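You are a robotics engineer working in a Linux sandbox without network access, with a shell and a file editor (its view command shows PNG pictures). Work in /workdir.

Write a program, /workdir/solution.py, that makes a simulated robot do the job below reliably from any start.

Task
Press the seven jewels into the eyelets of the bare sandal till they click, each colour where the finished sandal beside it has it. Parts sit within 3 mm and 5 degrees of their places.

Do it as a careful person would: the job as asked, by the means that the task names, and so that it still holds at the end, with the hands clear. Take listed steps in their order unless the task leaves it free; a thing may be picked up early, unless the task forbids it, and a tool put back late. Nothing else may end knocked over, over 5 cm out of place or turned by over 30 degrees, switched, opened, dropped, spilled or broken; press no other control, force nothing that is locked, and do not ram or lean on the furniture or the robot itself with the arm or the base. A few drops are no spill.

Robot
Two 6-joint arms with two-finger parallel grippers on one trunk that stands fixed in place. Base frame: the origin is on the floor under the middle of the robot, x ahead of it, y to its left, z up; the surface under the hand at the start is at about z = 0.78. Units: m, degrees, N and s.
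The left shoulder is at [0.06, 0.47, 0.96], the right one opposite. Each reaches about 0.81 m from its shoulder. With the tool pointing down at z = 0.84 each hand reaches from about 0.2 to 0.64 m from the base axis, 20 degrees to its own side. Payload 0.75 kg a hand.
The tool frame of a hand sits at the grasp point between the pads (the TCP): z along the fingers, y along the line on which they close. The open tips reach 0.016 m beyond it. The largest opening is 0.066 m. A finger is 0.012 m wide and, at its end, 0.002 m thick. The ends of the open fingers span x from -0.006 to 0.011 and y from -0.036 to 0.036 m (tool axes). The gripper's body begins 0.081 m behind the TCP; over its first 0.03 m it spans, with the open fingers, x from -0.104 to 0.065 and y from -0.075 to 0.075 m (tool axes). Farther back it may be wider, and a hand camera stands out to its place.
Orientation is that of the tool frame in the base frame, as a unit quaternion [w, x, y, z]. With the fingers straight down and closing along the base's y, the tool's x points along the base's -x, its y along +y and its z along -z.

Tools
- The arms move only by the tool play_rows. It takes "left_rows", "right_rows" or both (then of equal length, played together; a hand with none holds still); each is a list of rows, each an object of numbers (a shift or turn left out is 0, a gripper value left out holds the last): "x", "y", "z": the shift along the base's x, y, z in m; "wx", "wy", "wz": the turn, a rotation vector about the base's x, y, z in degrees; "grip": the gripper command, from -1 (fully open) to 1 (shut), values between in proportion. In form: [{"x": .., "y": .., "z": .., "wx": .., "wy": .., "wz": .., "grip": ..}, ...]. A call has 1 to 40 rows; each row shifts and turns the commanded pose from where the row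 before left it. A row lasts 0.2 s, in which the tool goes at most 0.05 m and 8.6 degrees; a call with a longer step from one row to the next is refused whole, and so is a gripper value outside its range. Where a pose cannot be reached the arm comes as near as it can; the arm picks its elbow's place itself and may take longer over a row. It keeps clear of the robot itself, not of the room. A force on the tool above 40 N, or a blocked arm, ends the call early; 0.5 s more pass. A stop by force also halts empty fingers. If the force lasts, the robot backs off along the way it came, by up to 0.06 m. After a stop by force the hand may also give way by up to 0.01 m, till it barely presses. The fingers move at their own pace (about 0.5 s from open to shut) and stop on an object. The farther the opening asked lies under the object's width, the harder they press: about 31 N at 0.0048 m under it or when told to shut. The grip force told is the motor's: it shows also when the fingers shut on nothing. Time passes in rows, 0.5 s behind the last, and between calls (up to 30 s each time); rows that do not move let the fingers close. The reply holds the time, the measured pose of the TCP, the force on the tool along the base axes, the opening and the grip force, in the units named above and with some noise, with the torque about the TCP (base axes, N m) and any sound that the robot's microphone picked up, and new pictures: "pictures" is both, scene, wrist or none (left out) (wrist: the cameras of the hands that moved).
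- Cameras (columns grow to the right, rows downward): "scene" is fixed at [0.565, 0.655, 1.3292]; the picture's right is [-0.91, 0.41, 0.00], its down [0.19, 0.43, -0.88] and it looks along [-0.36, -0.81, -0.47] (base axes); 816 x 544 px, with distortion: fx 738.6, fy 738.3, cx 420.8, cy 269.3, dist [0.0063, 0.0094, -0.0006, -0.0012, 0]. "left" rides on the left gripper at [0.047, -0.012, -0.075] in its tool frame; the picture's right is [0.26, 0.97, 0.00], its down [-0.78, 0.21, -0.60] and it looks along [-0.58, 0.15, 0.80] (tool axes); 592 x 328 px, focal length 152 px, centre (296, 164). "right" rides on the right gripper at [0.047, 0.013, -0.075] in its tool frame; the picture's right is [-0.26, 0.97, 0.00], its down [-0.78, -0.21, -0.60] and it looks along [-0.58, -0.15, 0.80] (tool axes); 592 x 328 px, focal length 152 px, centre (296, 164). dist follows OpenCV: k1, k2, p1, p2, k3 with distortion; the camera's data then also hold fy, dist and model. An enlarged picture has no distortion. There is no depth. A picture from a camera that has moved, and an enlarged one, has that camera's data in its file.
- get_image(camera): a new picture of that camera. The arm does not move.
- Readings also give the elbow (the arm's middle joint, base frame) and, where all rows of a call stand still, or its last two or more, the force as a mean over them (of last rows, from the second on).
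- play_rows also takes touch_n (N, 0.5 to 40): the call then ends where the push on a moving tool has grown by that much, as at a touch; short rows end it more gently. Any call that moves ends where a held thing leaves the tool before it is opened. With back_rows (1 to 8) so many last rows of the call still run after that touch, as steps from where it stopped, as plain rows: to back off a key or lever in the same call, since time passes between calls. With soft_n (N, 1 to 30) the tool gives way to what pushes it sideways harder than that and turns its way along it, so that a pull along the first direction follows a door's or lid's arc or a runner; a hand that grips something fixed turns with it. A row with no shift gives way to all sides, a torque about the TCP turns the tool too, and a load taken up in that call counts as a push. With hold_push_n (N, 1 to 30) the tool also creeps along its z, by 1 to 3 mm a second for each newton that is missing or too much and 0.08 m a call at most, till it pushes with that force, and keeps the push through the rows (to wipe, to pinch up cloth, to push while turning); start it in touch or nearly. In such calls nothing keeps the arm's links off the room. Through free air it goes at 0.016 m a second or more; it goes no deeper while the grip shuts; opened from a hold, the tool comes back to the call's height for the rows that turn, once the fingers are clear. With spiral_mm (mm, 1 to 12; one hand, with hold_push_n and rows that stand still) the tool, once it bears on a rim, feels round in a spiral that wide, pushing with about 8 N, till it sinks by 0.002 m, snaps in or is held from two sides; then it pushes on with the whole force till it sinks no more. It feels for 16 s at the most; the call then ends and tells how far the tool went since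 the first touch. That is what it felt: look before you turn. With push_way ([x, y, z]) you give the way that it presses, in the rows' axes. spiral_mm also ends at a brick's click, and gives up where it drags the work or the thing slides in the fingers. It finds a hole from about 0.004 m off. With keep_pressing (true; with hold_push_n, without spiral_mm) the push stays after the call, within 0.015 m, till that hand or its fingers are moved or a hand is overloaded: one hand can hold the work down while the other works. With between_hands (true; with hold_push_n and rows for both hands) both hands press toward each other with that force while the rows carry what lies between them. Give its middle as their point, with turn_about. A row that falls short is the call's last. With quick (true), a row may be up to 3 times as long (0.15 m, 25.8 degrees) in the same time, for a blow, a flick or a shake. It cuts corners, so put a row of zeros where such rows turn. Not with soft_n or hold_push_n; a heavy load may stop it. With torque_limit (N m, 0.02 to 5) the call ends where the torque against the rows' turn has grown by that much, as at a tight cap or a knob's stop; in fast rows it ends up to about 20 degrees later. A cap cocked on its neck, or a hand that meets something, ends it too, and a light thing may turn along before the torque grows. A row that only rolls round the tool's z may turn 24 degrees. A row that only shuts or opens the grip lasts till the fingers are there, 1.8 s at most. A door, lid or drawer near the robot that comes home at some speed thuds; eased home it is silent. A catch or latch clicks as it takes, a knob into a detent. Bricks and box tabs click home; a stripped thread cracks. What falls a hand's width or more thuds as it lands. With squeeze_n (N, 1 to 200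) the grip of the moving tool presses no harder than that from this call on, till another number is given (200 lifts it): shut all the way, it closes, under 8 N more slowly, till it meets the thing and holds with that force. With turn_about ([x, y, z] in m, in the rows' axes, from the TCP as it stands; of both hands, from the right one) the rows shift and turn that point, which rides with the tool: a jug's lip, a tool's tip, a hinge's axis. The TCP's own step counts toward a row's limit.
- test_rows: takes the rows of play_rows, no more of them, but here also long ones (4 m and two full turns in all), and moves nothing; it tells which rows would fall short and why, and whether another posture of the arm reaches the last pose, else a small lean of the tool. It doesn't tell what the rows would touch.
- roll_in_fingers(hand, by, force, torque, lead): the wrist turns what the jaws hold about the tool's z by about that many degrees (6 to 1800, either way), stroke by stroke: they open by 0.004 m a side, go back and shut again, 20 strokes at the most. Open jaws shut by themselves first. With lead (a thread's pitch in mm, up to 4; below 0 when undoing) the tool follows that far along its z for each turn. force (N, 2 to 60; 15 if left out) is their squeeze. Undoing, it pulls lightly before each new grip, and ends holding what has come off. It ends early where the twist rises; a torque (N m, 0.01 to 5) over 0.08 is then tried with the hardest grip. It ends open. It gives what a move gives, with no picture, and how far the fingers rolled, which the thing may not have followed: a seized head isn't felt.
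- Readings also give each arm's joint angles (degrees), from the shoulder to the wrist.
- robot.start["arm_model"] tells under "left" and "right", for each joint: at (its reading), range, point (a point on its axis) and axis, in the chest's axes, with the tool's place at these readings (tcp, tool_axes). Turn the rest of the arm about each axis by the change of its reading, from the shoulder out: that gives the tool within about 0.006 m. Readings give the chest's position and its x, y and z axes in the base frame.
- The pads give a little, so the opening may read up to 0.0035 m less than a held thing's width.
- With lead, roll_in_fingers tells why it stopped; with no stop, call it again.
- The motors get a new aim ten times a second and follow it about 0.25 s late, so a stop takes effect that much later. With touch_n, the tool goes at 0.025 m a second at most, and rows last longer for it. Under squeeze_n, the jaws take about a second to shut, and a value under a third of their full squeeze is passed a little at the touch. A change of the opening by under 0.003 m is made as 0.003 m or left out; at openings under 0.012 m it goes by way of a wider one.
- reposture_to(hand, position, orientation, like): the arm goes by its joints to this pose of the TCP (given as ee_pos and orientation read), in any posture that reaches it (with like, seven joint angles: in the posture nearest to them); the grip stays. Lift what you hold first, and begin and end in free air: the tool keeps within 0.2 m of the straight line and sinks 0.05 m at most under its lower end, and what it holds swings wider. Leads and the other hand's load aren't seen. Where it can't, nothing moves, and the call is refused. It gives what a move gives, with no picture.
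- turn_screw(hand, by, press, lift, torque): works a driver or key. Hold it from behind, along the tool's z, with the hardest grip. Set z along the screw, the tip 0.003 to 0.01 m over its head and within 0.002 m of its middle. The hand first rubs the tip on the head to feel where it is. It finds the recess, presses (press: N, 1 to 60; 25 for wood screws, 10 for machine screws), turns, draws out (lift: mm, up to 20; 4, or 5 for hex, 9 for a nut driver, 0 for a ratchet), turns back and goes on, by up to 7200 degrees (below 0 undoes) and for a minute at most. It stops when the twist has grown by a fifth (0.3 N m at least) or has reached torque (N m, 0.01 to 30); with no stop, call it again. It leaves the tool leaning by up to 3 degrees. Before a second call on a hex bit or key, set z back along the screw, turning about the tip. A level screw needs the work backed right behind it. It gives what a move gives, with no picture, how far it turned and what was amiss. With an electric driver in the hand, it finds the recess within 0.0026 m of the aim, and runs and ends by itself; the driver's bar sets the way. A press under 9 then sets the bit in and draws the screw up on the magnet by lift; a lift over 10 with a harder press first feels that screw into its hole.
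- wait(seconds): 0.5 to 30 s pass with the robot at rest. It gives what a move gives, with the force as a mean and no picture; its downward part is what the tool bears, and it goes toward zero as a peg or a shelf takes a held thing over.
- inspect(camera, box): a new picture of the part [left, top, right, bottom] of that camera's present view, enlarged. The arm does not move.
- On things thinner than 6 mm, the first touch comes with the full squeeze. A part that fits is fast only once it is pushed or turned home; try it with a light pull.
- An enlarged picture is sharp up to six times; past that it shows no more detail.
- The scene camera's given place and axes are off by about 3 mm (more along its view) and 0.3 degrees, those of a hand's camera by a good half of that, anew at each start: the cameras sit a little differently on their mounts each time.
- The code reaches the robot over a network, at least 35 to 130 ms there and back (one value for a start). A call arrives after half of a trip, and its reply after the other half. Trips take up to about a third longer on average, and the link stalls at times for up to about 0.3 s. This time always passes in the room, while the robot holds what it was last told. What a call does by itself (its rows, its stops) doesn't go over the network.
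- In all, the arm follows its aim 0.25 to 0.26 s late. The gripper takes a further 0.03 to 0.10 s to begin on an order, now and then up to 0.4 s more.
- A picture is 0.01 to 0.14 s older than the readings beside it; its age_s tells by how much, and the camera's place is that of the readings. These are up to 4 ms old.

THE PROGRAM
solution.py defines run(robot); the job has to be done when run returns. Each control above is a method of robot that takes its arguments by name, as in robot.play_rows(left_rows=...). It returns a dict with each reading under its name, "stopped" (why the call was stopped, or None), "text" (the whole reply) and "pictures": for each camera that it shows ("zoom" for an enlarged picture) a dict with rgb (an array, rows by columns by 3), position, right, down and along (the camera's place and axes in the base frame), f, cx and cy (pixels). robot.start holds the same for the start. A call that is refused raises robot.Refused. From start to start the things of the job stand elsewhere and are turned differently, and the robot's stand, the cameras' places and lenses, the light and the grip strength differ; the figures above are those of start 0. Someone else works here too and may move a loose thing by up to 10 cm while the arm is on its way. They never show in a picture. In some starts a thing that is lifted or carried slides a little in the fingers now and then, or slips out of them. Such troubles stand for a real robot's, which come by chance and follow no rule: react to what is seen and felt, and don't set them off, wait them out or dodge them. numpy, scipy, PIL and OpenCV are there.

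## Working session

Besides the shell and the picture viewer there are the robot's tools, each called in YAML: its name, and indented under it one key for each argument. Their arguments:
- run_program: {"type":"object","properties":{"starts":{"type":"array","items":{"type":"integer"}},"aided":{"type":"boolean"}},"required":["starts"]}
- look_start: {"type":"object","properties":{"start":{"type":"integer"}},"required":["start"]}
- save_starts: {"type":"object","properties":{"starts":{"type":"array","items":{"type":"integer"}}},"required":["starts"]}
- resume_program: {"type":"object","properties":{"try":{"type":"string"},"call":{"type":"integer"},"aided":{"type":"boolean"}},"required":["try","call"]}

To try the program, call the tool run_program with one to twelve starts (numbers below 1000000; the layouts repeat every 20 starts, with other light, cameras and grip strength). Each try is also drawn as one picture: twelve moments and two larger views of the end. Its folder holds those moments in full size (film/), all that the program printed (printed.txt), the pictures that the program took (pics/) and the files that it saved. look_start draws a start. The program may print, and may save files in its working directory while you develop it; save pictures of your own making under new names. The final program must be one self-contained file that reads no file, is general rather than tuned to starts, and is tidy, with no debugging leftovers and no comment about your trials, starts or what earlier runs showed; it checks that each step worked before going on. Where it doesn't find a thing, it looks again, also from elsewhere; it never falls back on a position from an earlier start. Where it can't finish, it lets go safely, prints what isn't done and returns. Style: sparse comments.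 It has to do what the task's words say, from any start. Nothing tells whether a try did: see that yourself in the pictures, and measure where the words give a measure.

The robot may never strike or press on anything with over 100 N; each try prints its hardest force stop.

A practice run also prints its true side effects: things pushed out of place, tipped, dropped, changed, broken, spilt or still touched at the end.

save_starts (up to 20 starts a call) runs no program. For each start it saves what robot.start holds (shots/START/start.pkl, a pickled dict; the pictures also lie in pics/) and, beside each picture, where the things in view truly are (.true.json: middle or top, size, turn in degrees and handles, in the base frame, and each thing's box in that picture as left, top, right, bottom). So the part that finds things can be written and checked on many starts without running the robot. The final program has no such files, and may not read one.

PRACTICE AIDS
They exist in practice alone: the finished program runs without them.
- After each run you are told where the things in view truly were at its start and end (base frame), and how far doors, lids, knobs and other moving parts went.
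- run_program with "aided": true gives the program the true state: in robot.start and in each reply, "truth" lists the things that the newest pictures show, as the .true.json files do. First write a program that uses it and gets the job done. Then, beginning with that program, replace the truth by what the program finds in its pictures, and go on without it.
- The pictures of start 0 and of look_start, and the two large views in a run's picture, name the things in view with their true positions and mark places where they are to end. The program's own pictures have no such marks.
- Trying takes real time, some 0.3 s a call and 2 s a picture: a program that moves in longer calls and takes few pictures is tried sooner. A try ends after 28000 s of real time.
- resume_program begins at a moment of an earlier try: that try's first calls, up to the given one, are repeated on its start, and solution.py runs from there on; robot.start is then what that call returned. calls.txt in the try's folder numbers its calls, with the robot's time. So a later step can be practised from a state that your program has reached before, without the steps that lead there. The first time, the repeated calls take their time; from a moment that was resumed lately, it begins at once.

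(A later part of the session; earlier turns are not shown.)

```bash
cd /workdir && wc -l src/*.py x/dbg.py && cat src/a_base.py src/b_view.py src/c_arm.py
```

```text
  102 src/a_base.py
  222 src/b_view.py
  189 src/c_arm.py
  168 src/d_jewel.py
  104 src/e_strap.py
   80 src/e_tboard.py
  199 src/f_hand.py
  126 src/g_plan.py
  421 src/h_job.py
    4 src/z_run.py
   96 x/dbg.py
 1711 total
import contextlib
import copy
import functools
import itertools

import cv2
import numpy as np
from scipy.optimize import least_squares
from scipy.spatial.transform import Rotation

MM = 1e-3
AHEAD, LEFT, UP = np.eye(3)
DOWN = np.diag([-1.0, 1.0, -1.0])
TABLE = 0.78


class Failed(Exception):
    """A step did not work."""


class NotFound(Failed):
    """A search all over the table was in vain."""


def unit(v):
    v = np.asarray(v, float)
    return v / np.maximum(np.linalg.norm(v, axis=-1, keepdims=True), 1e-12)


def norm(v):
    return float(np.linalg.norm(v))


def cross(a, b):
    return np.array([a[1] * b[2] - a[2] * b[1], a[2] * b[0] - a[0] * b[2], a[0] * b[1] - a[1] * b[0]])


def turn(w):
    return cv2.Rodrigues(np.array(w, float))[0]


def about(axis, degrees):
    return turn(unit(axis) * np.radians(degrees))


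def turn_of(R):
    return Rotation.from_matrix(R).as_rotvec()


def angle(a, b):
    return float(np.degrees(np.arccos(np.clip(unit(a) @ unit(b), -1, 1))))


def turn_onto(a, b):
    """Smallest rotation that takes direction a to direction b."""
    w = cross(unit(a), unit(b))
    return about(w if norm(w) > 1e-9 else frame_along(a)[:, 0], angle(a, b))


def frame_along(z, x_hint=None):
    z = unit(z)
    if x_hint is None or norm(cross(z, x_hint)) < 1e-6:
        x_hint = np.eye(3)[np.argmin(np.abs(z))]
    y = unit(cross(z, x_hint))
    return np.column_stack([cross(y, z), y, z])


class Pose:
    def __init__(self, R=np.eye(3), p=(0, 0, 0)):
        self.R, self.p = np.array(R, float), np.array(p, float)

    def __call__(self, points):
        return np.asarray(points) @ self.R.T + self.p

    def __mul__(self, other):
        return Pose(self.R @ other.R, self(other.p))

    def inv(self):
        return Pose(self.R.T, -self.R.T @ self.p)

    def shifted(self, d):
        return Pose(self.R, self.p + d)

    def to(self, other):
        """Shift and rotation vector that lead to the other pose."""
        return np.r_[other.p - self.p, turn_of(other.R @ self.R.T)]

    def moved(self, step):
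        return Pose(turn(step[3:]) @ self.R, self.p + step[:3])

    @property
    def z(self):
        return self.R[:, 2]


def level(pose):
    return Pose(turn_onto(pose.z, UP) @ pose.R, pose.p)


def pose_of_picture(pic):
    R = np.column_stack([pic["right"], pic["down"], pic["along"]])
    return Pose(Rotation.from_matrix(R).as_matrix(), pic["position"])


# ---------------------------------------------------------------- pictures

def plain_tones(rgb, light):
    return rgb @ np.float32([[0.15, 0.15, 0.08], [0.8, -0.8, 0.0], [0.4, 0.4, -0.8]]).T / (light[..., None] + 40)


def ratio_tones(rgb, light):
    """Brass that mirrors a dark ground keeps its outline only in the ratios of the colours."""
    return np.log(rgb + 15) @ np.float32([[0.08, 0.08, 0.04], [0.6, -0.6, 0.0], [0.24, 0.36, -0.6]]).T


class View:
    """A picture with its camera's pose, and a mask of what the own fingers hide."""

    def __init__(self, rgb, f, centre, pose):
        self.raw, self.f, self.c, self.pose = rgb, float(f), np.array(centre, float), pose
        self.rgb = cv2.GaussianBlur(rgb.astype(np.float32), (0, 0), 0.7)
        self.size = np.array(rgb.shape[1::-1])
        self.hidden = np.zeros(rgb.shape[:2], np.uint8)
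        self.tones = plain_tones

    def project(self, X):
        d = (np.asarray(X) - self.pose.p) @ self.pose.R
        return d[..., :2] / np.maximum(d[..., 2:], 1e-4) * self.f + self.c

    def depth(self, X):
        return (np.asarray(X) - self.pose.p) @ self.pose.z

    def ray(self, uv):
        d = (np.asarray(uv, float) - self.c) / self.f
        return unit(np.concatenate([d, np.ones_like(d[..., :1])], -1) @ self.pose.R.T)

    def on_level(self, uv, z):
        d = self.ray(uv)
        return self.pose.p + d * (z - self.pose.p[2]) / np.minimum(d[..., 2:], -0.05)

    def sample(self, uv, image=None):
        uv = np.asarray(uv, np.float32) - 0.5
        flat = uv if uv.ndim == 3 else uv.reshape(1, -1, 2)
        out = cv2.remap(self.rgb if image is None else image, flat, None, cv2.INTER_LINEAR,
                        borderMode=cv2.BORDER_REPLICATE)
        return out if uv.ndim == 3 else out[0]

    def sees(self, uv, margin=2):
        inside = ((uv > margin) & (uv < self.size - margin)).all(-1)
        ij = np.clip(uv, 0, self.size - 1).astype(int)
        return inside & (self.hidden[ij[..., 1], ij[..., 0]] == 0)

    def hide(self, corners, margin=1.0 * MM):
        hull = cv2.convexHull(np.clip(self.project(corners), -2e4, 2e4).astype(np.int32))
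        cv2.fillConvexPoly(self.hidden, hull, 1)
        cv2.polylines(self.hidden, [hull], True, 1, int(2 * margin * self.f / max(self.depth(corners).max(), 0.02)) + 1)

    def warped(self, homography, size):
        """Picture and mask of what is unseen, for a mapping from new pixels to own ones."""
        half = np.array([[1, 0, 0.5], [0, 1, 0.5], [0, 0, 1]])
        H = np.linalg.inv(half) @ homography @ half
        flags = cv2.INTER_LINEAR | cv2.WARP_INVERSE_MAP
        rgb = cv2.warpPerspective(self.rgb, H, size, flags=flags, borderMode=cv2.BORDER_REPLICATE)
        return rgb, cv2.warpPerspective(self.hidden, H, size, flags=flags, borderValue=1)

    def matrix(self):
        return np.array([[self.f, 0, self.c[0]], [0, self.f, self.c[1]], [0, 0, 1]])

    def facing(self, X, metres_a_pixel, side):
        """The surroundings of X as a camera pointed straight at it would show them."""
        d = X - self.pose.p
        pose = Pose(frame_along(d, self.pose.R[:, 0]), self.pose.p)
        f = norm(d) / metres_a_pixel
        K = np.array([[f, 0, side / 2], [0, f, side / 2], [0, 0, 1]])
        shrink = self.f / self.depth(X) * metres_a_pixel
        source = self
        if shrink > 1.5:
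            source = View(cv2.GaussianBlur(self.rgb, (0, 0), 0.35 * shrink), self.f, self.c, self.pose)
            source.hidden = self.hidden
        rgb, hidden = source.warped(self.matrix() @ self.pose.R.T @ pose.R @ np.linalg.inv(K), (side, side))
        out = View(rgb, f, (side / 2, side / 2), pose)
        out.rgb, out.hidden = rgb, hidden
        return out

    def plan(self, z, corner, metres_a_pixel, size):
        """Top view of the level z; columns run along x and rows along y."""
        M = np.array([[metres_a_pixel, 0, corner[0]], [0, metres_a_pixel, corner[1]], [0, 0, z]])
        M[:, 2] -= self.pose.p
        rgb, hidden = self.warped(self.matrix() @ self.pose.R.T @ M, size)
        j, i = np.meshgrid(np.arange(size[0]), np.arange(size[1]))
        ahead = self.pose.z @ M
        return rgb, (hidden > 0) | (ahead[0] * j + ahead[1] * i + ahead[2] < 0.02)


def nearest_edges(view, X, tangent, reach):
    """For outline points: pixel, normal, offset of the best colour edge along it, and its strength."""
    uv = view.project(X)
    t = unit(view.project(X + 1e-4 * tangent) - uv)
    n = np.column_stack([-t[:, 1], t[:, 0]])
    step = max(0.5, reach / 10)
    s = np.arange(-reach - step, reach + 1.01 * step, step)
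    at = uv[:, None] + n[:, None] * s[None, :, None]
    gap = max(0.75, 0.7 * step) * n[:, None]
    side = 1.2 * t[:, None]
    a, b = ((view.sample(at + d + side) + view.sample(at + d - side)) / 2 for d in (gap, -gap))
    light = (a + b).mean(axis=(1, 2))[:, None] / 2
    g = np.linalg.norm(view.tones(a, light) - view.tones(b, light), axis=2)
    peak = (g[:, 1:-1] >= g[:, :-2]) & (g[:, 1:-1] >= g[:, 2:])
    k = 1 + np.argmax(peak * np.sqrt(g[:, 1:-1]) * np.exp(-0.7 * (s[1:-1] / reach) ** 2), axis=1)
    i = np.arange(len(X))
    lo, mid, hi = g[i, k - 1], g[i, k], g[i, k + 1]
    offset = s[k] + step * np.clip(0.5 * (lo - hi) / np.minimum(lo - 2 * mid + hi, -1e-6), -1, 1)
    strength = mid * peak[i, k - 1] * view.sees(uv) * view.sees(uv + n * offset[:, None])
    return uv, n, offset, strength


def fit_outline(view, outline, pose, spread, reaches, prior=None):
    """Rigid pose whose outline lies on the picture's edges, and the share of it that does.

    outline(eye) gives points, tangents and weights as seen from eye in the model's frame;
    spread holds the six standard deviations around the prior pose, in the base's axes."""
    prior = prior or pose
    stiff = np.diag(1 / np.asarray(spread, float) ** 2)
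    for reach in reaches:
        X, T, w = outline(pose.inv()(view.pose.p))
        X = pose(X)
        uv, n, offset, strength = nearest_edges(view, X, T @ pose.R.T, reach)
        d = (X - view.pose.p) @ view.pose.R
        lift = np.column_stack([n, -(n * d[:, :2]).sum(1) / d[:, 2]]) * (view.f / d[:, 2:]) @ view.pose.R.T
        J = np.hstack([lift, np.cross(X - pose.p, lift)])
        w = w * np.clip(strength / 0.06, 0, 1)
        back = pose.to(prior)
        step = np.zeros(6)
        for width in (reach, 0.5 * reach, 0.3 * reach):
            width = max(width, 0.7)
            k = w / (1 + ((offset - J @ step) / width) ** 2) ** 2 / max(1.0, 0.1 * reach ** 2)
            step = np.linalg.solve(J.T @ (k[:, None] * J) + stiff, J.T @ (k * offset) + stiff @ back)
        pose = pose.moved(step)
    return pose, support(view, outline, pose)


def support(view, outline, pose, least=0.4):
    """Share of the outline in sight that lies on edges; less in sight than least counts against it."""
    X, T, w = outline(pose.inv()(view.pose.p))
    uv, _, offset, strength = nearest_edges(view, pose(X), T @ pose.R.T, 2.5)
    seen = w * view.sees(uv)
    good = np.clip(strength / 0.06, 0, 1) / (1 + (offset / 1.2) ** 4)
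    return float((seen * good).sum() / max(seen.sum(), least * w.sum()))


SECTORS = 8


def sector_of(tangents):
    return np.round(np.arctan2(tangents[:, 0], -tangents[:, 1]) / np.pi * SECTORS).astype(int) % SECTORS


def edge_sectors(rgb, hidden, tones=plain_tones):
    """Strength of edges, by the direction across them."""
    tone = tones(rgb, cv2.blur(rgb.mean(2), (9, 9)))
    gx, gy = cv2.Sobel(tone, -1, 1, 0) / 4, cv2.Sobel(tone, -1, 0, 1) / 4
    xx, yy, xy = (gx * gx).sum(2), (gy * gy).sum(2), (gx * gy).sum(2)
    strength, across = np.sqrt(xx + yy), 0.5 * np.arctan2(2 * xy, xx - yy)
    strength = strength / (strength + 0.06) * (strength > 0.8 * cv2.blur(strength, (5, 5)))
    return [np.where(hidden, 0.25, strength * np.cos(across - k * np.pi / SECTORS) ** 8).astype(np.float32)
            for k in range(SECTORS)]


def shifted(image, d):
    return cv2.warpAffine(image, np.float32([[1, 0, -d[0]], [0, 1, -d[1]]]), image.shape[::-1])


def fit_parts(view, parts, guess, within, spread):
    """Pose of a rigid thing whose separate parts, given by parts(eye), are each sought first."""
    pieces = parts(guess.inv()(view.pose.p))
    centres = np.array([X.mean(0) for X, _, _ in pieces])
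    pixel, reach = 0.5 * MM, int(within / 0.5e-3) + 8
    near = view.facing(guess(centres.mean(0)), pixel, 2 * (reach + 130))
    edges = edge_sectors(near.rgb, near.hidden > 0)
    maps = []
    for X, T, _ in pieces:
        uv = near.project(guess(X))
        sectors = sector_of(near.project(guess(X + 1e-4 * T)) - uv)
        corners = np.clip(uv, reach, near.size - reach - 1).astype(int) - reach
        maps.append(sum(edges[s][v:v + 2 * reach + 1, u:u + 2 * reach + 1] for (u, v), s in zip(corners, sectors)) / len(X))
    loose = [cv2.GaussianBlur(cv2.dilate(m, np.ones((5, 5))), (0, 0), 1) for m in maps]
    spots = near.project(guess(centres))
    arms = spots - spots.mean(0)
    options = []
    for roll in np.unique(np.round(np.linspace(-2, 2, 9) * spread[5], 2)):
        for growth in np.linspace(-1.3, 1.3, 7) * within / view.depth(guess.p):
            moves = growth * arms + roll * arms[:, ::-1] * [-1, 1]
            _, score, _, at = cv2.minMaxLoc(sum(shifted(m, d) for m, d in zip(loose, moves)))
            options.append((score, at + moves))
    found, trust = [], []
    v, u = np.mgrid[:2 * reach + 1, :2 * reach + 1]
    for m, spot, at in zip(maps, spots, max(options, key=lambda option: option[0])[1]):
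        _, score, _, peak = cv2.minMaxLoc(m * (np.hypot(u - at[0], v - at[1]) < 5))
        found.append(spot + peak - reach)
        trust.append(max(score - 0.27, 0.0) * 4)

    def misfit(step):
        gaps = (near.project(guess.moved(step)(centres)) - found) * np.array(trust)[:, None]
        return np.r_[gaps.ravel(), step / spread]

    pose = guess.moved(least_squares(misfit, np.zeros(6), loss="soft_l1", x_scale=spread).x)
    reaches = [max(2.0, r * MM * view.f / view.depth(pose.p)) for r in (1.2, 1.0, 0.7, 0.5, 0.4)]
    return fit_outline(view, lambda eye: joined(parts(eye)), pose, spread, reaches, guess)


def circle(centre, radius, count):
    a = np.arange(count) * 2 * np.pi / count
    ring = np.column_stack([np.cos(a), np.sin(a), 0 * a])
    return centre + radius * ring, np.column_stack([-ring[:, 1], ring[:, 0], 0 * a]), np.ones(count)


def line(a, b, count):
    a, b = np.asarray(a, float), np.asarray(b, float)
    s = (np.arange(count)[:, None] + 0.5) / count
    return a + s * (b - a), np.tile(unit(b - a), (count, 1)), np.ones(count)


def joined(parts):
    return tuple(np.concatenate(column) for column in zip(*parts))


# ---------------------------------------------------------------- arms

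JOINTS = [0, 1, 3, 4, 5, 6]
STIFFNESS = np.array([45.0, 148.0, 130.0, 20.0, 20.0, 20.0])
FULL_OPENING = 0.066


class Chain:
    """Kinematics of one arm."""

    def __init__(self, model, chest):
        self.at = np.radians(np.array(model["at"])[JOINTS])
        self.range = np.radians(np.array(model["range"])[JOINTS])
        self.points = chest(np.array(model["point"])[JOINTS])
        self.axes = unit(np.array(model["axis"])[JOINTS]) @ chest.R.T
        self.tool = chest * Pose(Rotation.from_matrix(np.array(model["tool_axes"]).T).as_matrix(), model["tcp"])
        self.shoulder = self.points[1]

    def forward(self, q):
        R, t, points, axes = np.eye(3), np.zeros(3), [], []
        for point, axis, change in zip(self.points, self.axes, q - self.at):
            points.append(R @ point + t)
            axes.append(R @ axis)
            R = R @ turn(axis * change)
            t = points[-1] - R @ point
        pose = Pose(R, t) * self.tool
        return pose, np.vstack([np.cross(axes, pose.p - np.array(points)).T, np.transpose(axes)])

    def inverse(self, pose, q):
        """Joint angles for the pose, found from q on, and what remains of the way."""
        q = np.array(q, float)
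        for _ in range(40):
            now, J = self.forward(q)
            miss = now.to(pose)
            if np.abs(miss).max() < 1e-6:
                break
            step = np.linalg.solve(J.T @ J + (1e-7 + 0.01 * miss @ miss) * np.eye(6), J.T @ miss)
            q += step / max(1.0, np.abs(step).max() / 0.5)
        return q, norm(miss)

    def posture(self, pose):
        """Elbow-up joint angles for the pose, or None if it is not well within reach."""
        wrist = pose.p - 0.2 * pose.z - self.shoulder
        if norm(wrist) > 0.66:
            return None
        before = self.tool.p - 0.2 * self.tool.z - self.shoulder
        swing = np.arctan2(wrist[1], wrist[0]) - np.arctan2(before[1], before[0])
        q = np.array([self.at[0] + swing * self.axes[0, 2], 0.3, 1.3, 0.0, 1.3, 0.0])
        now = self.forward(q)[0]
        roll = turn_of(now.R.T @ turn_onto(pose.z, now.z) @ pose.R)[2]
        q[5] = roll * np.sign(self.axes[5] @ self.tool.z)
        q, miss = self.inverse(pose, q)
        q[3:] = (q[3:] + np.pi) % (2 * np.pi) - np.pi
        if q[4] < 0:
            q[3:] = q[3] - np.pi * np.sign(q[3]), -q[4], q[5] - np.pi * np.sign(q[5])
        inside = (q > self.range[:, 0] + 0.12).all() and (q < self.range[:, 1] - 0.08).all()
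        return q if miss < 1e-4 and inside and q[2] > np.radians(30) and q[4] > np.radians(12) else None


class Arm:
    """Moves one arm exactly, by leading each joint's command by what its friction holds back."""

    def __init__(self, robot, side, sounds):
        start = robot.start
        self.robot, self.side, self.sounds = robot, side, sounds
        self.chain = Chain(start["arm_model"][side], Pose(np.array(start["chest axes"]).T, start["chest position"]))
        self.lead, self.lean = np.zeros(6), np.zeros(3)
        self.read(start)

    def read(self, reply):
        w, x, y, z = reply[self.side + "_orientation"]
        told = Pose(Rotation.from_quat([x, y, z, w]).as_matrix(), reply[self.side + "_ee_pos"])
        self.pose = self.plumbed(told)
        q = np.radians(np.array(reply[self.side + "_joint angles"])[JOINTS])
        model, J = self.chain.forward(q)
        weight = np.array([9.0, 9.0, 9.0, 1.0, 1.0, 1.0])
        self.q = q + np.linalg.solve(J.T @ (weight[:, None] * J) + np.eye(6), J.T @ (weight * model.to(told)))
        self.width = reply[self.side + "_gripper_width"]
        self.force = np.array(reply.get(self.side + "_mean force", reply[self.side + "_contact_force"]))
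        self.hear(reply)

    def hear(self, reply):
        self.sounds.extend(str(reply.get("heard", "")).split(", "))

    def plane(self, pose):
        return frame_along(UP, pose.p - self.chain.shoulder)

    def plumbed(self, pose, sign=1):
        """The pose with the hand's lean against its readings put in, or taken out."""
        return Pose(turn(sign * self.plane(pose) @ self.lean) @ pose.R, pose.p)

    def slack(self):
        out = norm((self.pose.p - self.chain.shoulder)[:2])
        return np.radians([0.14, 0.2 + 1.1 * out, 0.4, 0.16, 0.2, 0.1])

    def play(self, poses, grip=None, rest=0, **options):
        rows = []
        for a, b in zip(poses, poses[1:]):
            step = a.to(b)
            parts = int(max(norm(step[:3]) / 0.049, np.degrees(norm(step[3:])) / 8.5)) + 1
            values = np.r_[step[:3], np.degrees(step[3:])] / parts
            rows += [dict(zip(("x", "y", "z", "wx", "wy", "wz"), map(float, values))) for _ in range(parts)]
        rows += [{} for _ in range(rest)]
        if grip is not None:
            rows[0]["grip"] = float(grip)
        for k in range(0, len(rows), 40):
            reply = self.robot.play_rows(**{self.side + "_rows": rows[k:k + 40]}, **options)
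            self.read(reply)
            if reply["stopped"]:
                break
        return reply["stopped"]

    def near_posture(self, goal):
        """Joint angles for a goal close by; joints that hardly need to move are left where they stick."""
        q = self.chain.inverse(goal, self.q)[0]
        stays = np.abs(q - self.q) < np.radians([0.05, 0.05, 0.6, 0.1, 0.05, 0.4])
        J = self.chain.forward(q)[1] * np.array([1, 1, 1, 0.03, 0.03, 0.03])[:, None]
        back = (self.q - q) * stays
        free = J * ~stays
        return q + back - np.linalg.solve(free.T @ free + 1e-5 * np.eye(6), free.T @ J @ back)

    def move(self, goal, pace=0.035, rest=1):
        way, goal = self.pose.to(goal), self.plumbed(goal, -1)
        q0, q1 = self.q, self.chain.posture(goal)
        if q1 is None or (norm(way[:3]) < 0.1 and norm(way[3:]) < 0.5):
            q1 = self.near_posture(goal)
        p0, p1 = self.chain.forward(q0)[0].p, self.chain.forward(q1)[0].p
        count = int(max(norm(p1 - p0) / pace, np.abs(q1 - q0).max() / 0.13)) + 1
        track = [q0]
        for s in np.r_[np.arange(1, count), count - 0.35, count - 0.1, count] / count:
            q = q0 + s * (q1 - q0)
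            track.append(self.chain.inverse(Pose(self.chain.forward(q)[0].R, p0 + s * (p1 - p0)), q)[0])
        slack, lead = self.slack(), self.lead
        aims = [q0 + lead]
        for before, q in zip(track, track[1:]):
            lead = np.clip(lead + 40 * (q - before), -slack, slack)
            if len(aims) == 1:
                aims.append(q0 + 0.5 * (self.lead + lead))
            aims.append(q + lead)
        stopped = self.play([self.chain.forward(q)[0] for q in aims], rest=rest)
        self.lead = np.clip(aims[-1] - self.q, -slack, slack) if norm(q1 - q0) < 0.05 else lead
        if stopped:
            self.lead = np.zeros(6)
            raise Failed(f"the {self.side} arm was stopped ({stopped})")

    def shift(self, step, pace=0.035):
        self.move(self.pose.shifted(step), pace)

    def travel(self, goal, clear=TABLE + 0.125):
        """Goes to the goal at a height that clears the sandals."""
        for pose in (self.pose, goal):
            if pose.p[2] < clear - 0.005:
                self.move(pose.shifted(UP * (clear - pose.p[2])))
        self.move(goal)

    def strain(self, pose):
        """How awkward the pose is: a stretched arm is inexact, and the wrist must keep room to turn."""
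        q = self.chain.posture(self.plumbed(pose, -1))
        if q is None:
            return np.inf
        q = np.degrees(q)
        return 2 * max(0, 58 - q[2]) + 2 * max(0, abs(q[5]) - 160) + max(0, 25 - q[4]) + max(0, abs(q[3]) - 100)

    def touch_down(self, pose):
        """Lowers the hand through the pose till something holds it up, then takes the load off."""
        self.move(pose.shifted(0.012 * UP), pace=0.008)
        for depth in (0.006, 0.012, 0.018):
            goal = pose.shifted(-depth * UP)
            self.move(goal, pace=0.003)
            short = self.pose.p[2] - goal.p[2]
            if short > 0.004:
                break
        self.play([goal, goal.shifted(short * UP)])

    def press(self, forces):
        """Presses straight down till it snaps, then lets up. Each soft joint is led by just what it will yield."""
        start, aim = self.plumbed(self.pose, -1), self.q + self.lead
        for force in forces:
            sunk = start.p[2] - self.pose.p[2]
            if "snap" in self.sounds or sunk > 0.009:
                break
            q = self.chain.inverse(start.shifted(-sunk * UP), self.q)[0]
            before, aim = aim, q + self.lead - force * self.chain.forward(q)[1][2] / STIFFNESS
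            if self.play([self.chain.forward(q)[0] for q in np.linspace(before, aim, 4)], rest=3):
                return
        self.play([self.chain.forward(q)[0] for q in np.linspace(aim, self.q, 4)])
        self.lead = np.zeros(6)
```

```bash
cd /workdir && cat src/d_jewel.py src/e_strap.py
```

```text
# ---------------------------------------------------------------- jewels

# Radius and height of a jewel from the pin's tip to the stone's top, about the middle of its brass cup.
PROFILE = MM * np.array([(0, -11.25), (1.3, -11.25), (2.4, -9.85), (2.4, -8.75), (2.1, -8.25), (2.1, -4.25),
                         (7.3, -4.25), (8, -3.55), (8, 4.25), (6.9, 4.25), (6.6, 6.3), (4.2, 8.1), (0, 8.1)])
BASE, RIM, STONE = 7, 8, 9
HALF_CUP, TOP, PIN_LENGTH = 4.25 * MM, 8.1 * MM, 7 * MM


def radius_at(z):
    return np.interp(z, PROFILE[:, 1] + 1e-8 * np.arange(len(PROFILE)), PROFILE[:, 0], left=-1, right=-1)


def extent(cosine):
    """How far a jewel reaches in a direction that makes this cosine with its axis."""
    return (PROFILE @ [np.sqrt(max(0.0, 1 - cosine ** 2)), cosine]).max()


def jewel_outline(eye):
    """Edges of a jewel that show from eye."""
    far, azimuth = np.hypot(eye[0], eye[1]), np.arctan2(eye[1], eye[0])
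    run = np.diff(PROFILE, axis=0)
    normal = unit(np.column_stack([run[:, 1], -run[:, 0]]))
    level = normal[:, 0] * PROFILE[:-1, 0] + normal[:, 1] * (PROFILE[:-1, 1] - eye[2])
    parts = []
    for k, (r, z) in enumerate(PROFILE[1:-1], 1):
        X, T, w = circle((0, 0, z), r, int(r / 0.13e-3))
        towards = X[:, :2] @ eye[:2] / r
        below, above = normal[k - 1, 0] * towards > level[k - 1], normal[k, 0] * towards > level[k]
        crease = k == STONE or (k == RIM and eye[2] < z) or (k == BASE and eye[2] < -0.5 * far)
        keep = (below | above) if crease else below != above
        parts.append((X[keep], T[keep], w[keep]))
    for k in np.flatnonzero(np.abs(level) < normal[:, 0] * far):
        for sign in (-1, 1):
            a = azimuth + sign * np.arccos(level[k] / (normal[k, 0] * far))
            ends = PROFILE[k:k + 2, [0, 0, 1]] * [np.cos(a), np.sin(a), 1]
            parts.append(line(*ends, int(norm(run[k]) / 0.8e-3 + 0.7)))
    X, T, w = joined(parts)
    path = X[:, None] + unit(eye - X)[:, None] * MM * np.arange(1, 20, 1.3)[:, None]
    shown = ~(np.hypot(path[..., 0], path[..., 1]) < radius_at(path[..., 2]) - 0.15 * MM).any(1)
    return X[shown], T[shown], w[shown]


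def jewel_faces(eye, points):
    """What the lines of sight through these points meet first: 0 nothing, 1 brass, 2 the stone."""
    path = points[:, None] - unit(eye - points)[:, None] * MM * np.arange(-13, 13, 0.4)[:, None]
    inside = np.hypot(path[..., 0], path[..., 1]) < radius_at(path[..., 2])
    height = path[np.arange(len(points)), inside.argmax(1), 2]
    return inside.any(1) * (1 + (height > PROFILE[STONE, 1]))


def brass_map(rgb):
    r, g, b = np.moveaxis(np.log(rgb + 6), -1, 0)
    return np.clip((g - b - 0.25) / 0.8, 0, 1) * np.clip((r - g + 0.12) / 0.12, 0, 1)


GRAIN, STAMP = 0.7 * MM, 41


@functools.lru_cache(maxsize=None)
def jewel_stamps():
    """Look of a jewel for axes spread evenly round a camera: axis, brass filter, edge pixels and their sectors."""
    stamps = []
    grid = (np.mgrid[:STAMP, :STAMP][::-1].reshape(2, -1).T - STAMP // 2) * GRAIN
    for tilt in np.radians(np.arange(0, 181, 18)):
        count = max(1, round(24 * np.sin(tilt)))
        R = about([0, 1, 0], np.degrees(tilt))
        eye = np.array([0, 0, -0.15]) @ R
        faces = jewel_faces(eye, np.column_stack([grid, np.zeros(len(grid))]) @ R).reshape(STAMP, STAMP)
        brass, stone = (faces == 1) * 1.0, (faces == 2) * 1.0
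        around = cv2.dilate(brass + stone, np.ones((7, 7))) - brass + stone
        weights = (brass / brass.sum() - around / around.sum()).astype(np.float32)
        X, T, _ = jewel_outline(eye)
        for roll in np.arange(count) * 360 / count:
            Q = about(UP, roll) @ R
            x, t = X[::2] @ Q.T, T[::2] @ Q.T
            pixels = np.round(x[:, :2] * 0.15 / (0.15 + x[:, 2:]) / GRAIN).astype(int) + STAMP // 2
            spin = cv2.getRotationMatrix2D((STAMP // 2, STAMP // 2), -roll, 1)
            stamps.append((Q[:, 2], cv2.warpAffine(weights, spin, (STAMP, STAMP)), pixels, sector_of(t)))
    return stamps


def jewel_guesses(view, place, within, axis=None, cone=180, count=7):
    """Rough poses of a jewel near place, the likeliest first."""
    span = 2 * int(within / GRAIN) + 1
    near = view.facing(place, GRAIN, span + STAMP - 1)
    hidden = near.hidden > 0
    brass = np.where(hidden, 0.2, brass_map(near.rgb)).astype(np.float32)
    edges = edge_sectors(near.rgb, hidden, ratio_tones)
    found = []
    for direction, weights, pixels, sectors in jewel_stamps():
        direction = near.pose.R @ direction
        if axis is None or angle(direction, axis) < cone:
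            score = sum(edges[s][v:v + span, u:u + span] for (u, v), s in zip(pixels, sectors)) / len(pixels)
            _, best, _, at = cv2.minMaxLoc(score + 0.6 * cv2.matchTemplate(brass, weights, cv2.TM_CCORR))
            spot = near.pose.p + near.ray(np.array(at) + STAMP / 2) * norm(place - near.pose.p)
            found.append((best, Pose(frame_along(direction), spot)))
    picked = []
    for score, pose in sorted(found, key=lambda item: -item[0]):
        if len(picked) < count and all(angle(pose.z, p.z) > 20 or norm(pose.p - p.p) > 5 * MM for _, p in picked):
            picked.append((score, pose))
    return [pose for score, pose in picked if score > 0.7 * picked[0][0]]


class Jewel:
    """A jewel's pose as one picture shows it, with how well it fits and its stone's tone."""

    def __init__(self, view, guess, within, lean, reaches=(2.2, 1.8, 1.4, 1.0, 0.8, 0.6, 0.4, 0.4)):
        pixel = max(norm(guess.p - view.pose.p) / view.f, 0.2 * MM)
        near = view.facing(guess.p, pixel, 2 * int(0.02 / pixel))
        near.tones = ratio_tones
        reaches = [max(2.0, reach * MM / pixel) for reach in reaches]
        self.pose, self.fit = fit_outline(near, jewel_outline, guess, [within] * 3 + [lean] * 3, reaches)
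        self.eye, self.lean = view.pose.p, lean
        points = self.pose.p + (np.mgrid[:STAMP, :STAMP].reshape(2, -1).T - STAMP // 2) * GRAIN @ near.pose.R[:, :2].T
        faces = jewel_faces(self.pose.inv()(self.eye), self.pose.inv()(points))
        uv = near.project(points)
        rgb, seen = near.sample(uv), near.sees(uv)
        stone = seen & (faces == 2)
        self.tone = np.median(rgb[stone], axis=0) if stone.sum() > 40 else None
        shown = float(seen[faces > 0].mean()) if faces.any() else 0.0
        self.score = self.fit - miscoloured(rgb, seen, faces) - max(0.0, 0.6 - shown)


def miscoloured(rgb, seen, faces):
    """Share of a jewel's area that is not brassy where it should be, or brassy where it should not."""
    brass, glare = brass_map(rgb), np.clip((rgb[:, :2].min(1) - 215) / 25, 0, 1)
    cup, stone = seen & (faces == 1), seen & (faces == 2)
    away = cv2.distanceTransform(np.uint8(faces == 0).reshape(STAMP, STAMP), cv2.DIST_L2, 3).ravel()
    ground = np.percentile(np.append(brass[seen & (away > 4)], 0), 80)
    pale = (1 - np.clip(np.maximum(2 * brass, 0.8 * glare)[cup], 0, 1)).sum()
    wrong = max(0.3 * pale, 1.5 * pale - 0.4 * cup.sum() - 0.15 * stone.sum())
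    wrong += np.clip(2 * brass[stone] - 0.6, 0, 1).sum()
    wrong += 1.5 * np.clip(3 * (brass[seen & (away > 1.5) & (away <= 4)] - ground - 0.2), 0, 1).sum()
    return wrong / max(cup.sum() + stone.sum(), 1)


def find_jewel(view, place, within, axis=None, cone=180):
    """The jewel near place that fits best. Seen end-on, its lean hardly shows, and the expected one is kept."""
    def best_of(starts, lean, *reaches):
        jewels = [Jewel(view, start, 0.015, lean, *reaches) for start in starts]
        for jewel in jewels:
            jewel.score -= 10 * max(0.0, abs(view.depth(jewel.pose.p) - view.depth(place)) - within - 0.012)
        return max(jewels, key=lambda jewel: jewel.score)

    def at_best_distance(jewel):
        while 0.2 < jewel.score < 0.9 and view.depth(place) < 0.25:
            starts = [jewel.pose.shifted(share * (jewel.pose.p - view.pose.p)) for share in (-0.14, -0.07, 0.07, 0.14)]
            other = best_of(starts, jewel.lean, (1.2, 1.0, 0.8, 0.6, 0.4, 0.4))
            if other.score < jewel.score + 0.03:
                return other if other.score > jewel.score else jewel
            jewel = other
        return jewel

    guesses = jewel_guesses(view, place, within, axis, cone)
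    if not guesses:
        return None
    best = at_best_distance(best_of(guesses, 0.5))
    for expected in (UP, -UP) if axis is None else (axis,):
        aslant = 90 - abs(90 - angle(expected, view.pose.p - place))
        if aslant < 40 and any(angle(guess.z, expected) < 40 for guess in guesses):
            for guess in jewel_guesses(view, place, within, expected, 14, 1):
                jewel = at_best_distance(best_of([Pose(frame_along(expected), guess.p)], 0.002))
                if jewel.score > best.score - 0.0018 * (50 - aslant):
                    return jewel
    return best


# ---------------------------------------------------------------- sandals

# A strap's frame lies in its middle eyelet, with y towards the toe and z along the eyelets.
EYELETS = MM * np.array([(0, 0, 0), (28, 0, -0.7), (-28, 0, -0.7), (15, 31, -2.3), (-15, 31, -2.3),
                         (15, -31, 2.5), (-15, -31, 2.5)])
PLACES = ("the middle", "the middle right", "the middle left", "the toe right", "the toe left", "the heel right", "the heel left")
RING = 5.6 * MM
SEAT = np.array([0, 0, 4.6 * MM])
STRAP_HEIGHT, INSOLE_HEIGHT = 0.069, 0.027
ALL_SET, NONE_SET = [True] * len(EYELETS), [False] * len(EYELETS)


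def strap_parts(filled, eye):
    """Outlines of a strap's seven places: a jewel where one is set, else the eyelet."""
    parts = []
    for spot, full in zip(EYELETS, filled):
        if full:
            X, T, w = jewel_outline(eye - spot - SEAT)
            head = X[:, 2] > -4.3 * MM
            parts.append((X[head] + spot + SEAT, T[head], 0.4 * w[head]))
        else:
            parts.append(circle(spot, RING, 36))
    return parts


def fit_strap(view, guess, filled, within, lean):
    return fit_parts(view, functools.partial(strap_parts, filled), guess, within, np.array([within] * 3 + [lean] * 3))


def peaks(score, apart, count):
    score, found = score.copy(), []
    for _ in range(count):
        _, best, _, at = cv2.minMaxLoc(score)
        found.append((best, at))
        cv2.circle(score, at, apart, -1e9, -1)
    return found


def strap_guesses(view, place, reach):
    """Rough poses of the patterns of seven light spots on a dark ground near place, the clearest first."""
    pixel = 1.5 * MM
    side = int(2 * reach / pixel)
    corner = place[:2] - reach
    rgb, hidden = view.plan(place[2], corner, pixel, (side, side))
    light = np.log(rgb.max(2) + 15)
    ground = cv2.morphologyEx(light, cv2.MORPH_OPEN, np.ones((17, 17)))
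    spots = np.where(hidden, 0.1, cv2.GaussianBlur(np.minimum(light - ground, 0.8), (0, 0), 2.2)).astype(np.float32)
    between = [(a + b) / 2 for a, b in itertools.combinations(EYELETS, 2) if 0.031 < norm(a - b) < 0.04]
    options = []
    for yaw, scale in itertools.product(range(0, 180, 6), (0.92, 1.0, 1.1)):
        R = about(UP, yaw)[:2] * scale / pixel
        on = np.array([shifted(spots, R @ spot) for spot in EYELETS])
        off = np.mean([shifted(spots, R @ spot) for spot in between], axis=0)
        options.append((on.mean(0) + on.min(0) - 2 * off, yaw, scale))
    scores = np.array([option[0] for option in options])
    guesses = []
    for score, (u, v) in peaks(scores.max(0), 30, 4):
        _, yaw, scale = options[scores[:, v, u].argmax()]
        spot = np.r_[corner + pixel * np.array([u + 0.5, v + 0.5]), place[2]]
        if score > 0.1:
            guesses.append(Pose(about(UP, yaw), view.pose.p + (spot - view.pose.p) / scale))
    return guesses


def toe_ahead(view, strap):
    """How clearly the insole runs on behind the strap rather than ahead of it."""
    patch = np.array([(x, y, INSOLE_HEIGHT - STRAP_HEIGHT) for x in (-0.012, 0, 0.012) for y in (0.11, 0.125, 0.14)])
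    warmth = []
    for sign in (-1, 1):
        uv = view.project(strap(patch * [1, sign, 1]))
        rgb = np.log(view.sample(uv)[view.sees(uv)] + 6)
        warmth.append(np.median(rgb[:, 0] - rgb[:, 2]) if len(rgb) > 2 else None)
    return 0.0 if None in warmth else float(warmth[0] - warmth[1])


def jewel_spots(view, place, reach, count):
    """Places near place that show a round brassy thing of a jewel's size."""
    side = int(2 * reach / MM)
    corner = place[:2] - reach
    rgb, hidden = view.plan(place[2], corner, MM, (side, side))
    rims = []
    for k, edges in enumerate(edge_sectors(rgb, hidden)):
        edges = cv2.GaussianBlur(cv2.dilate(edges, np.ones((3, 3))), (0, 0), 1.5)
        out = 8 * np.array([np.cos(k * np.pi / SECTORS), np.sin(k * np.pi / SECTORS)])
        rims += [shifted(edges, out), shifted(edges, -out)]
    brass = cv2.dilate(cv2.blur(brass_map(rgb), (5, 5)), np.ones((11, 11)))
    score = np.exp(np.log(np.array(rims) + 0.05).mean(0)) * np.minimum(brass, 0.8) * ~hidden
    return [np.r_[corner + MM * (np.array(at) + 0.5), place[2]] for best, at in peaks(score, 15, count) if best > 0.07]


def bare_eyelets(view, strap):
    """For each place, whether it shows a brass ring round a dark hole."""
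    bare = []
    for spot in EYELETS:
        middle, ring = (view.sample(view.project(strap(circle(spot, r, 16)[0]))) for r in (1.5 * MM, 4.4 * MM))
        bare.append(bool(brass_map(ring).mean() > 0.3 and middle.mean() < 0.9 * ring.mean()))
    return bare


def stone_tones(view, strap):
    top = np.vstack([circle(SEAT + 7 * MM * UP, r * MM, 12)[0] for r in (1.5, 3, 4.5)])
    return [np.median(view.sample(view.project(strap(spot + top))), axis=0) for spot in EYELETS]
```

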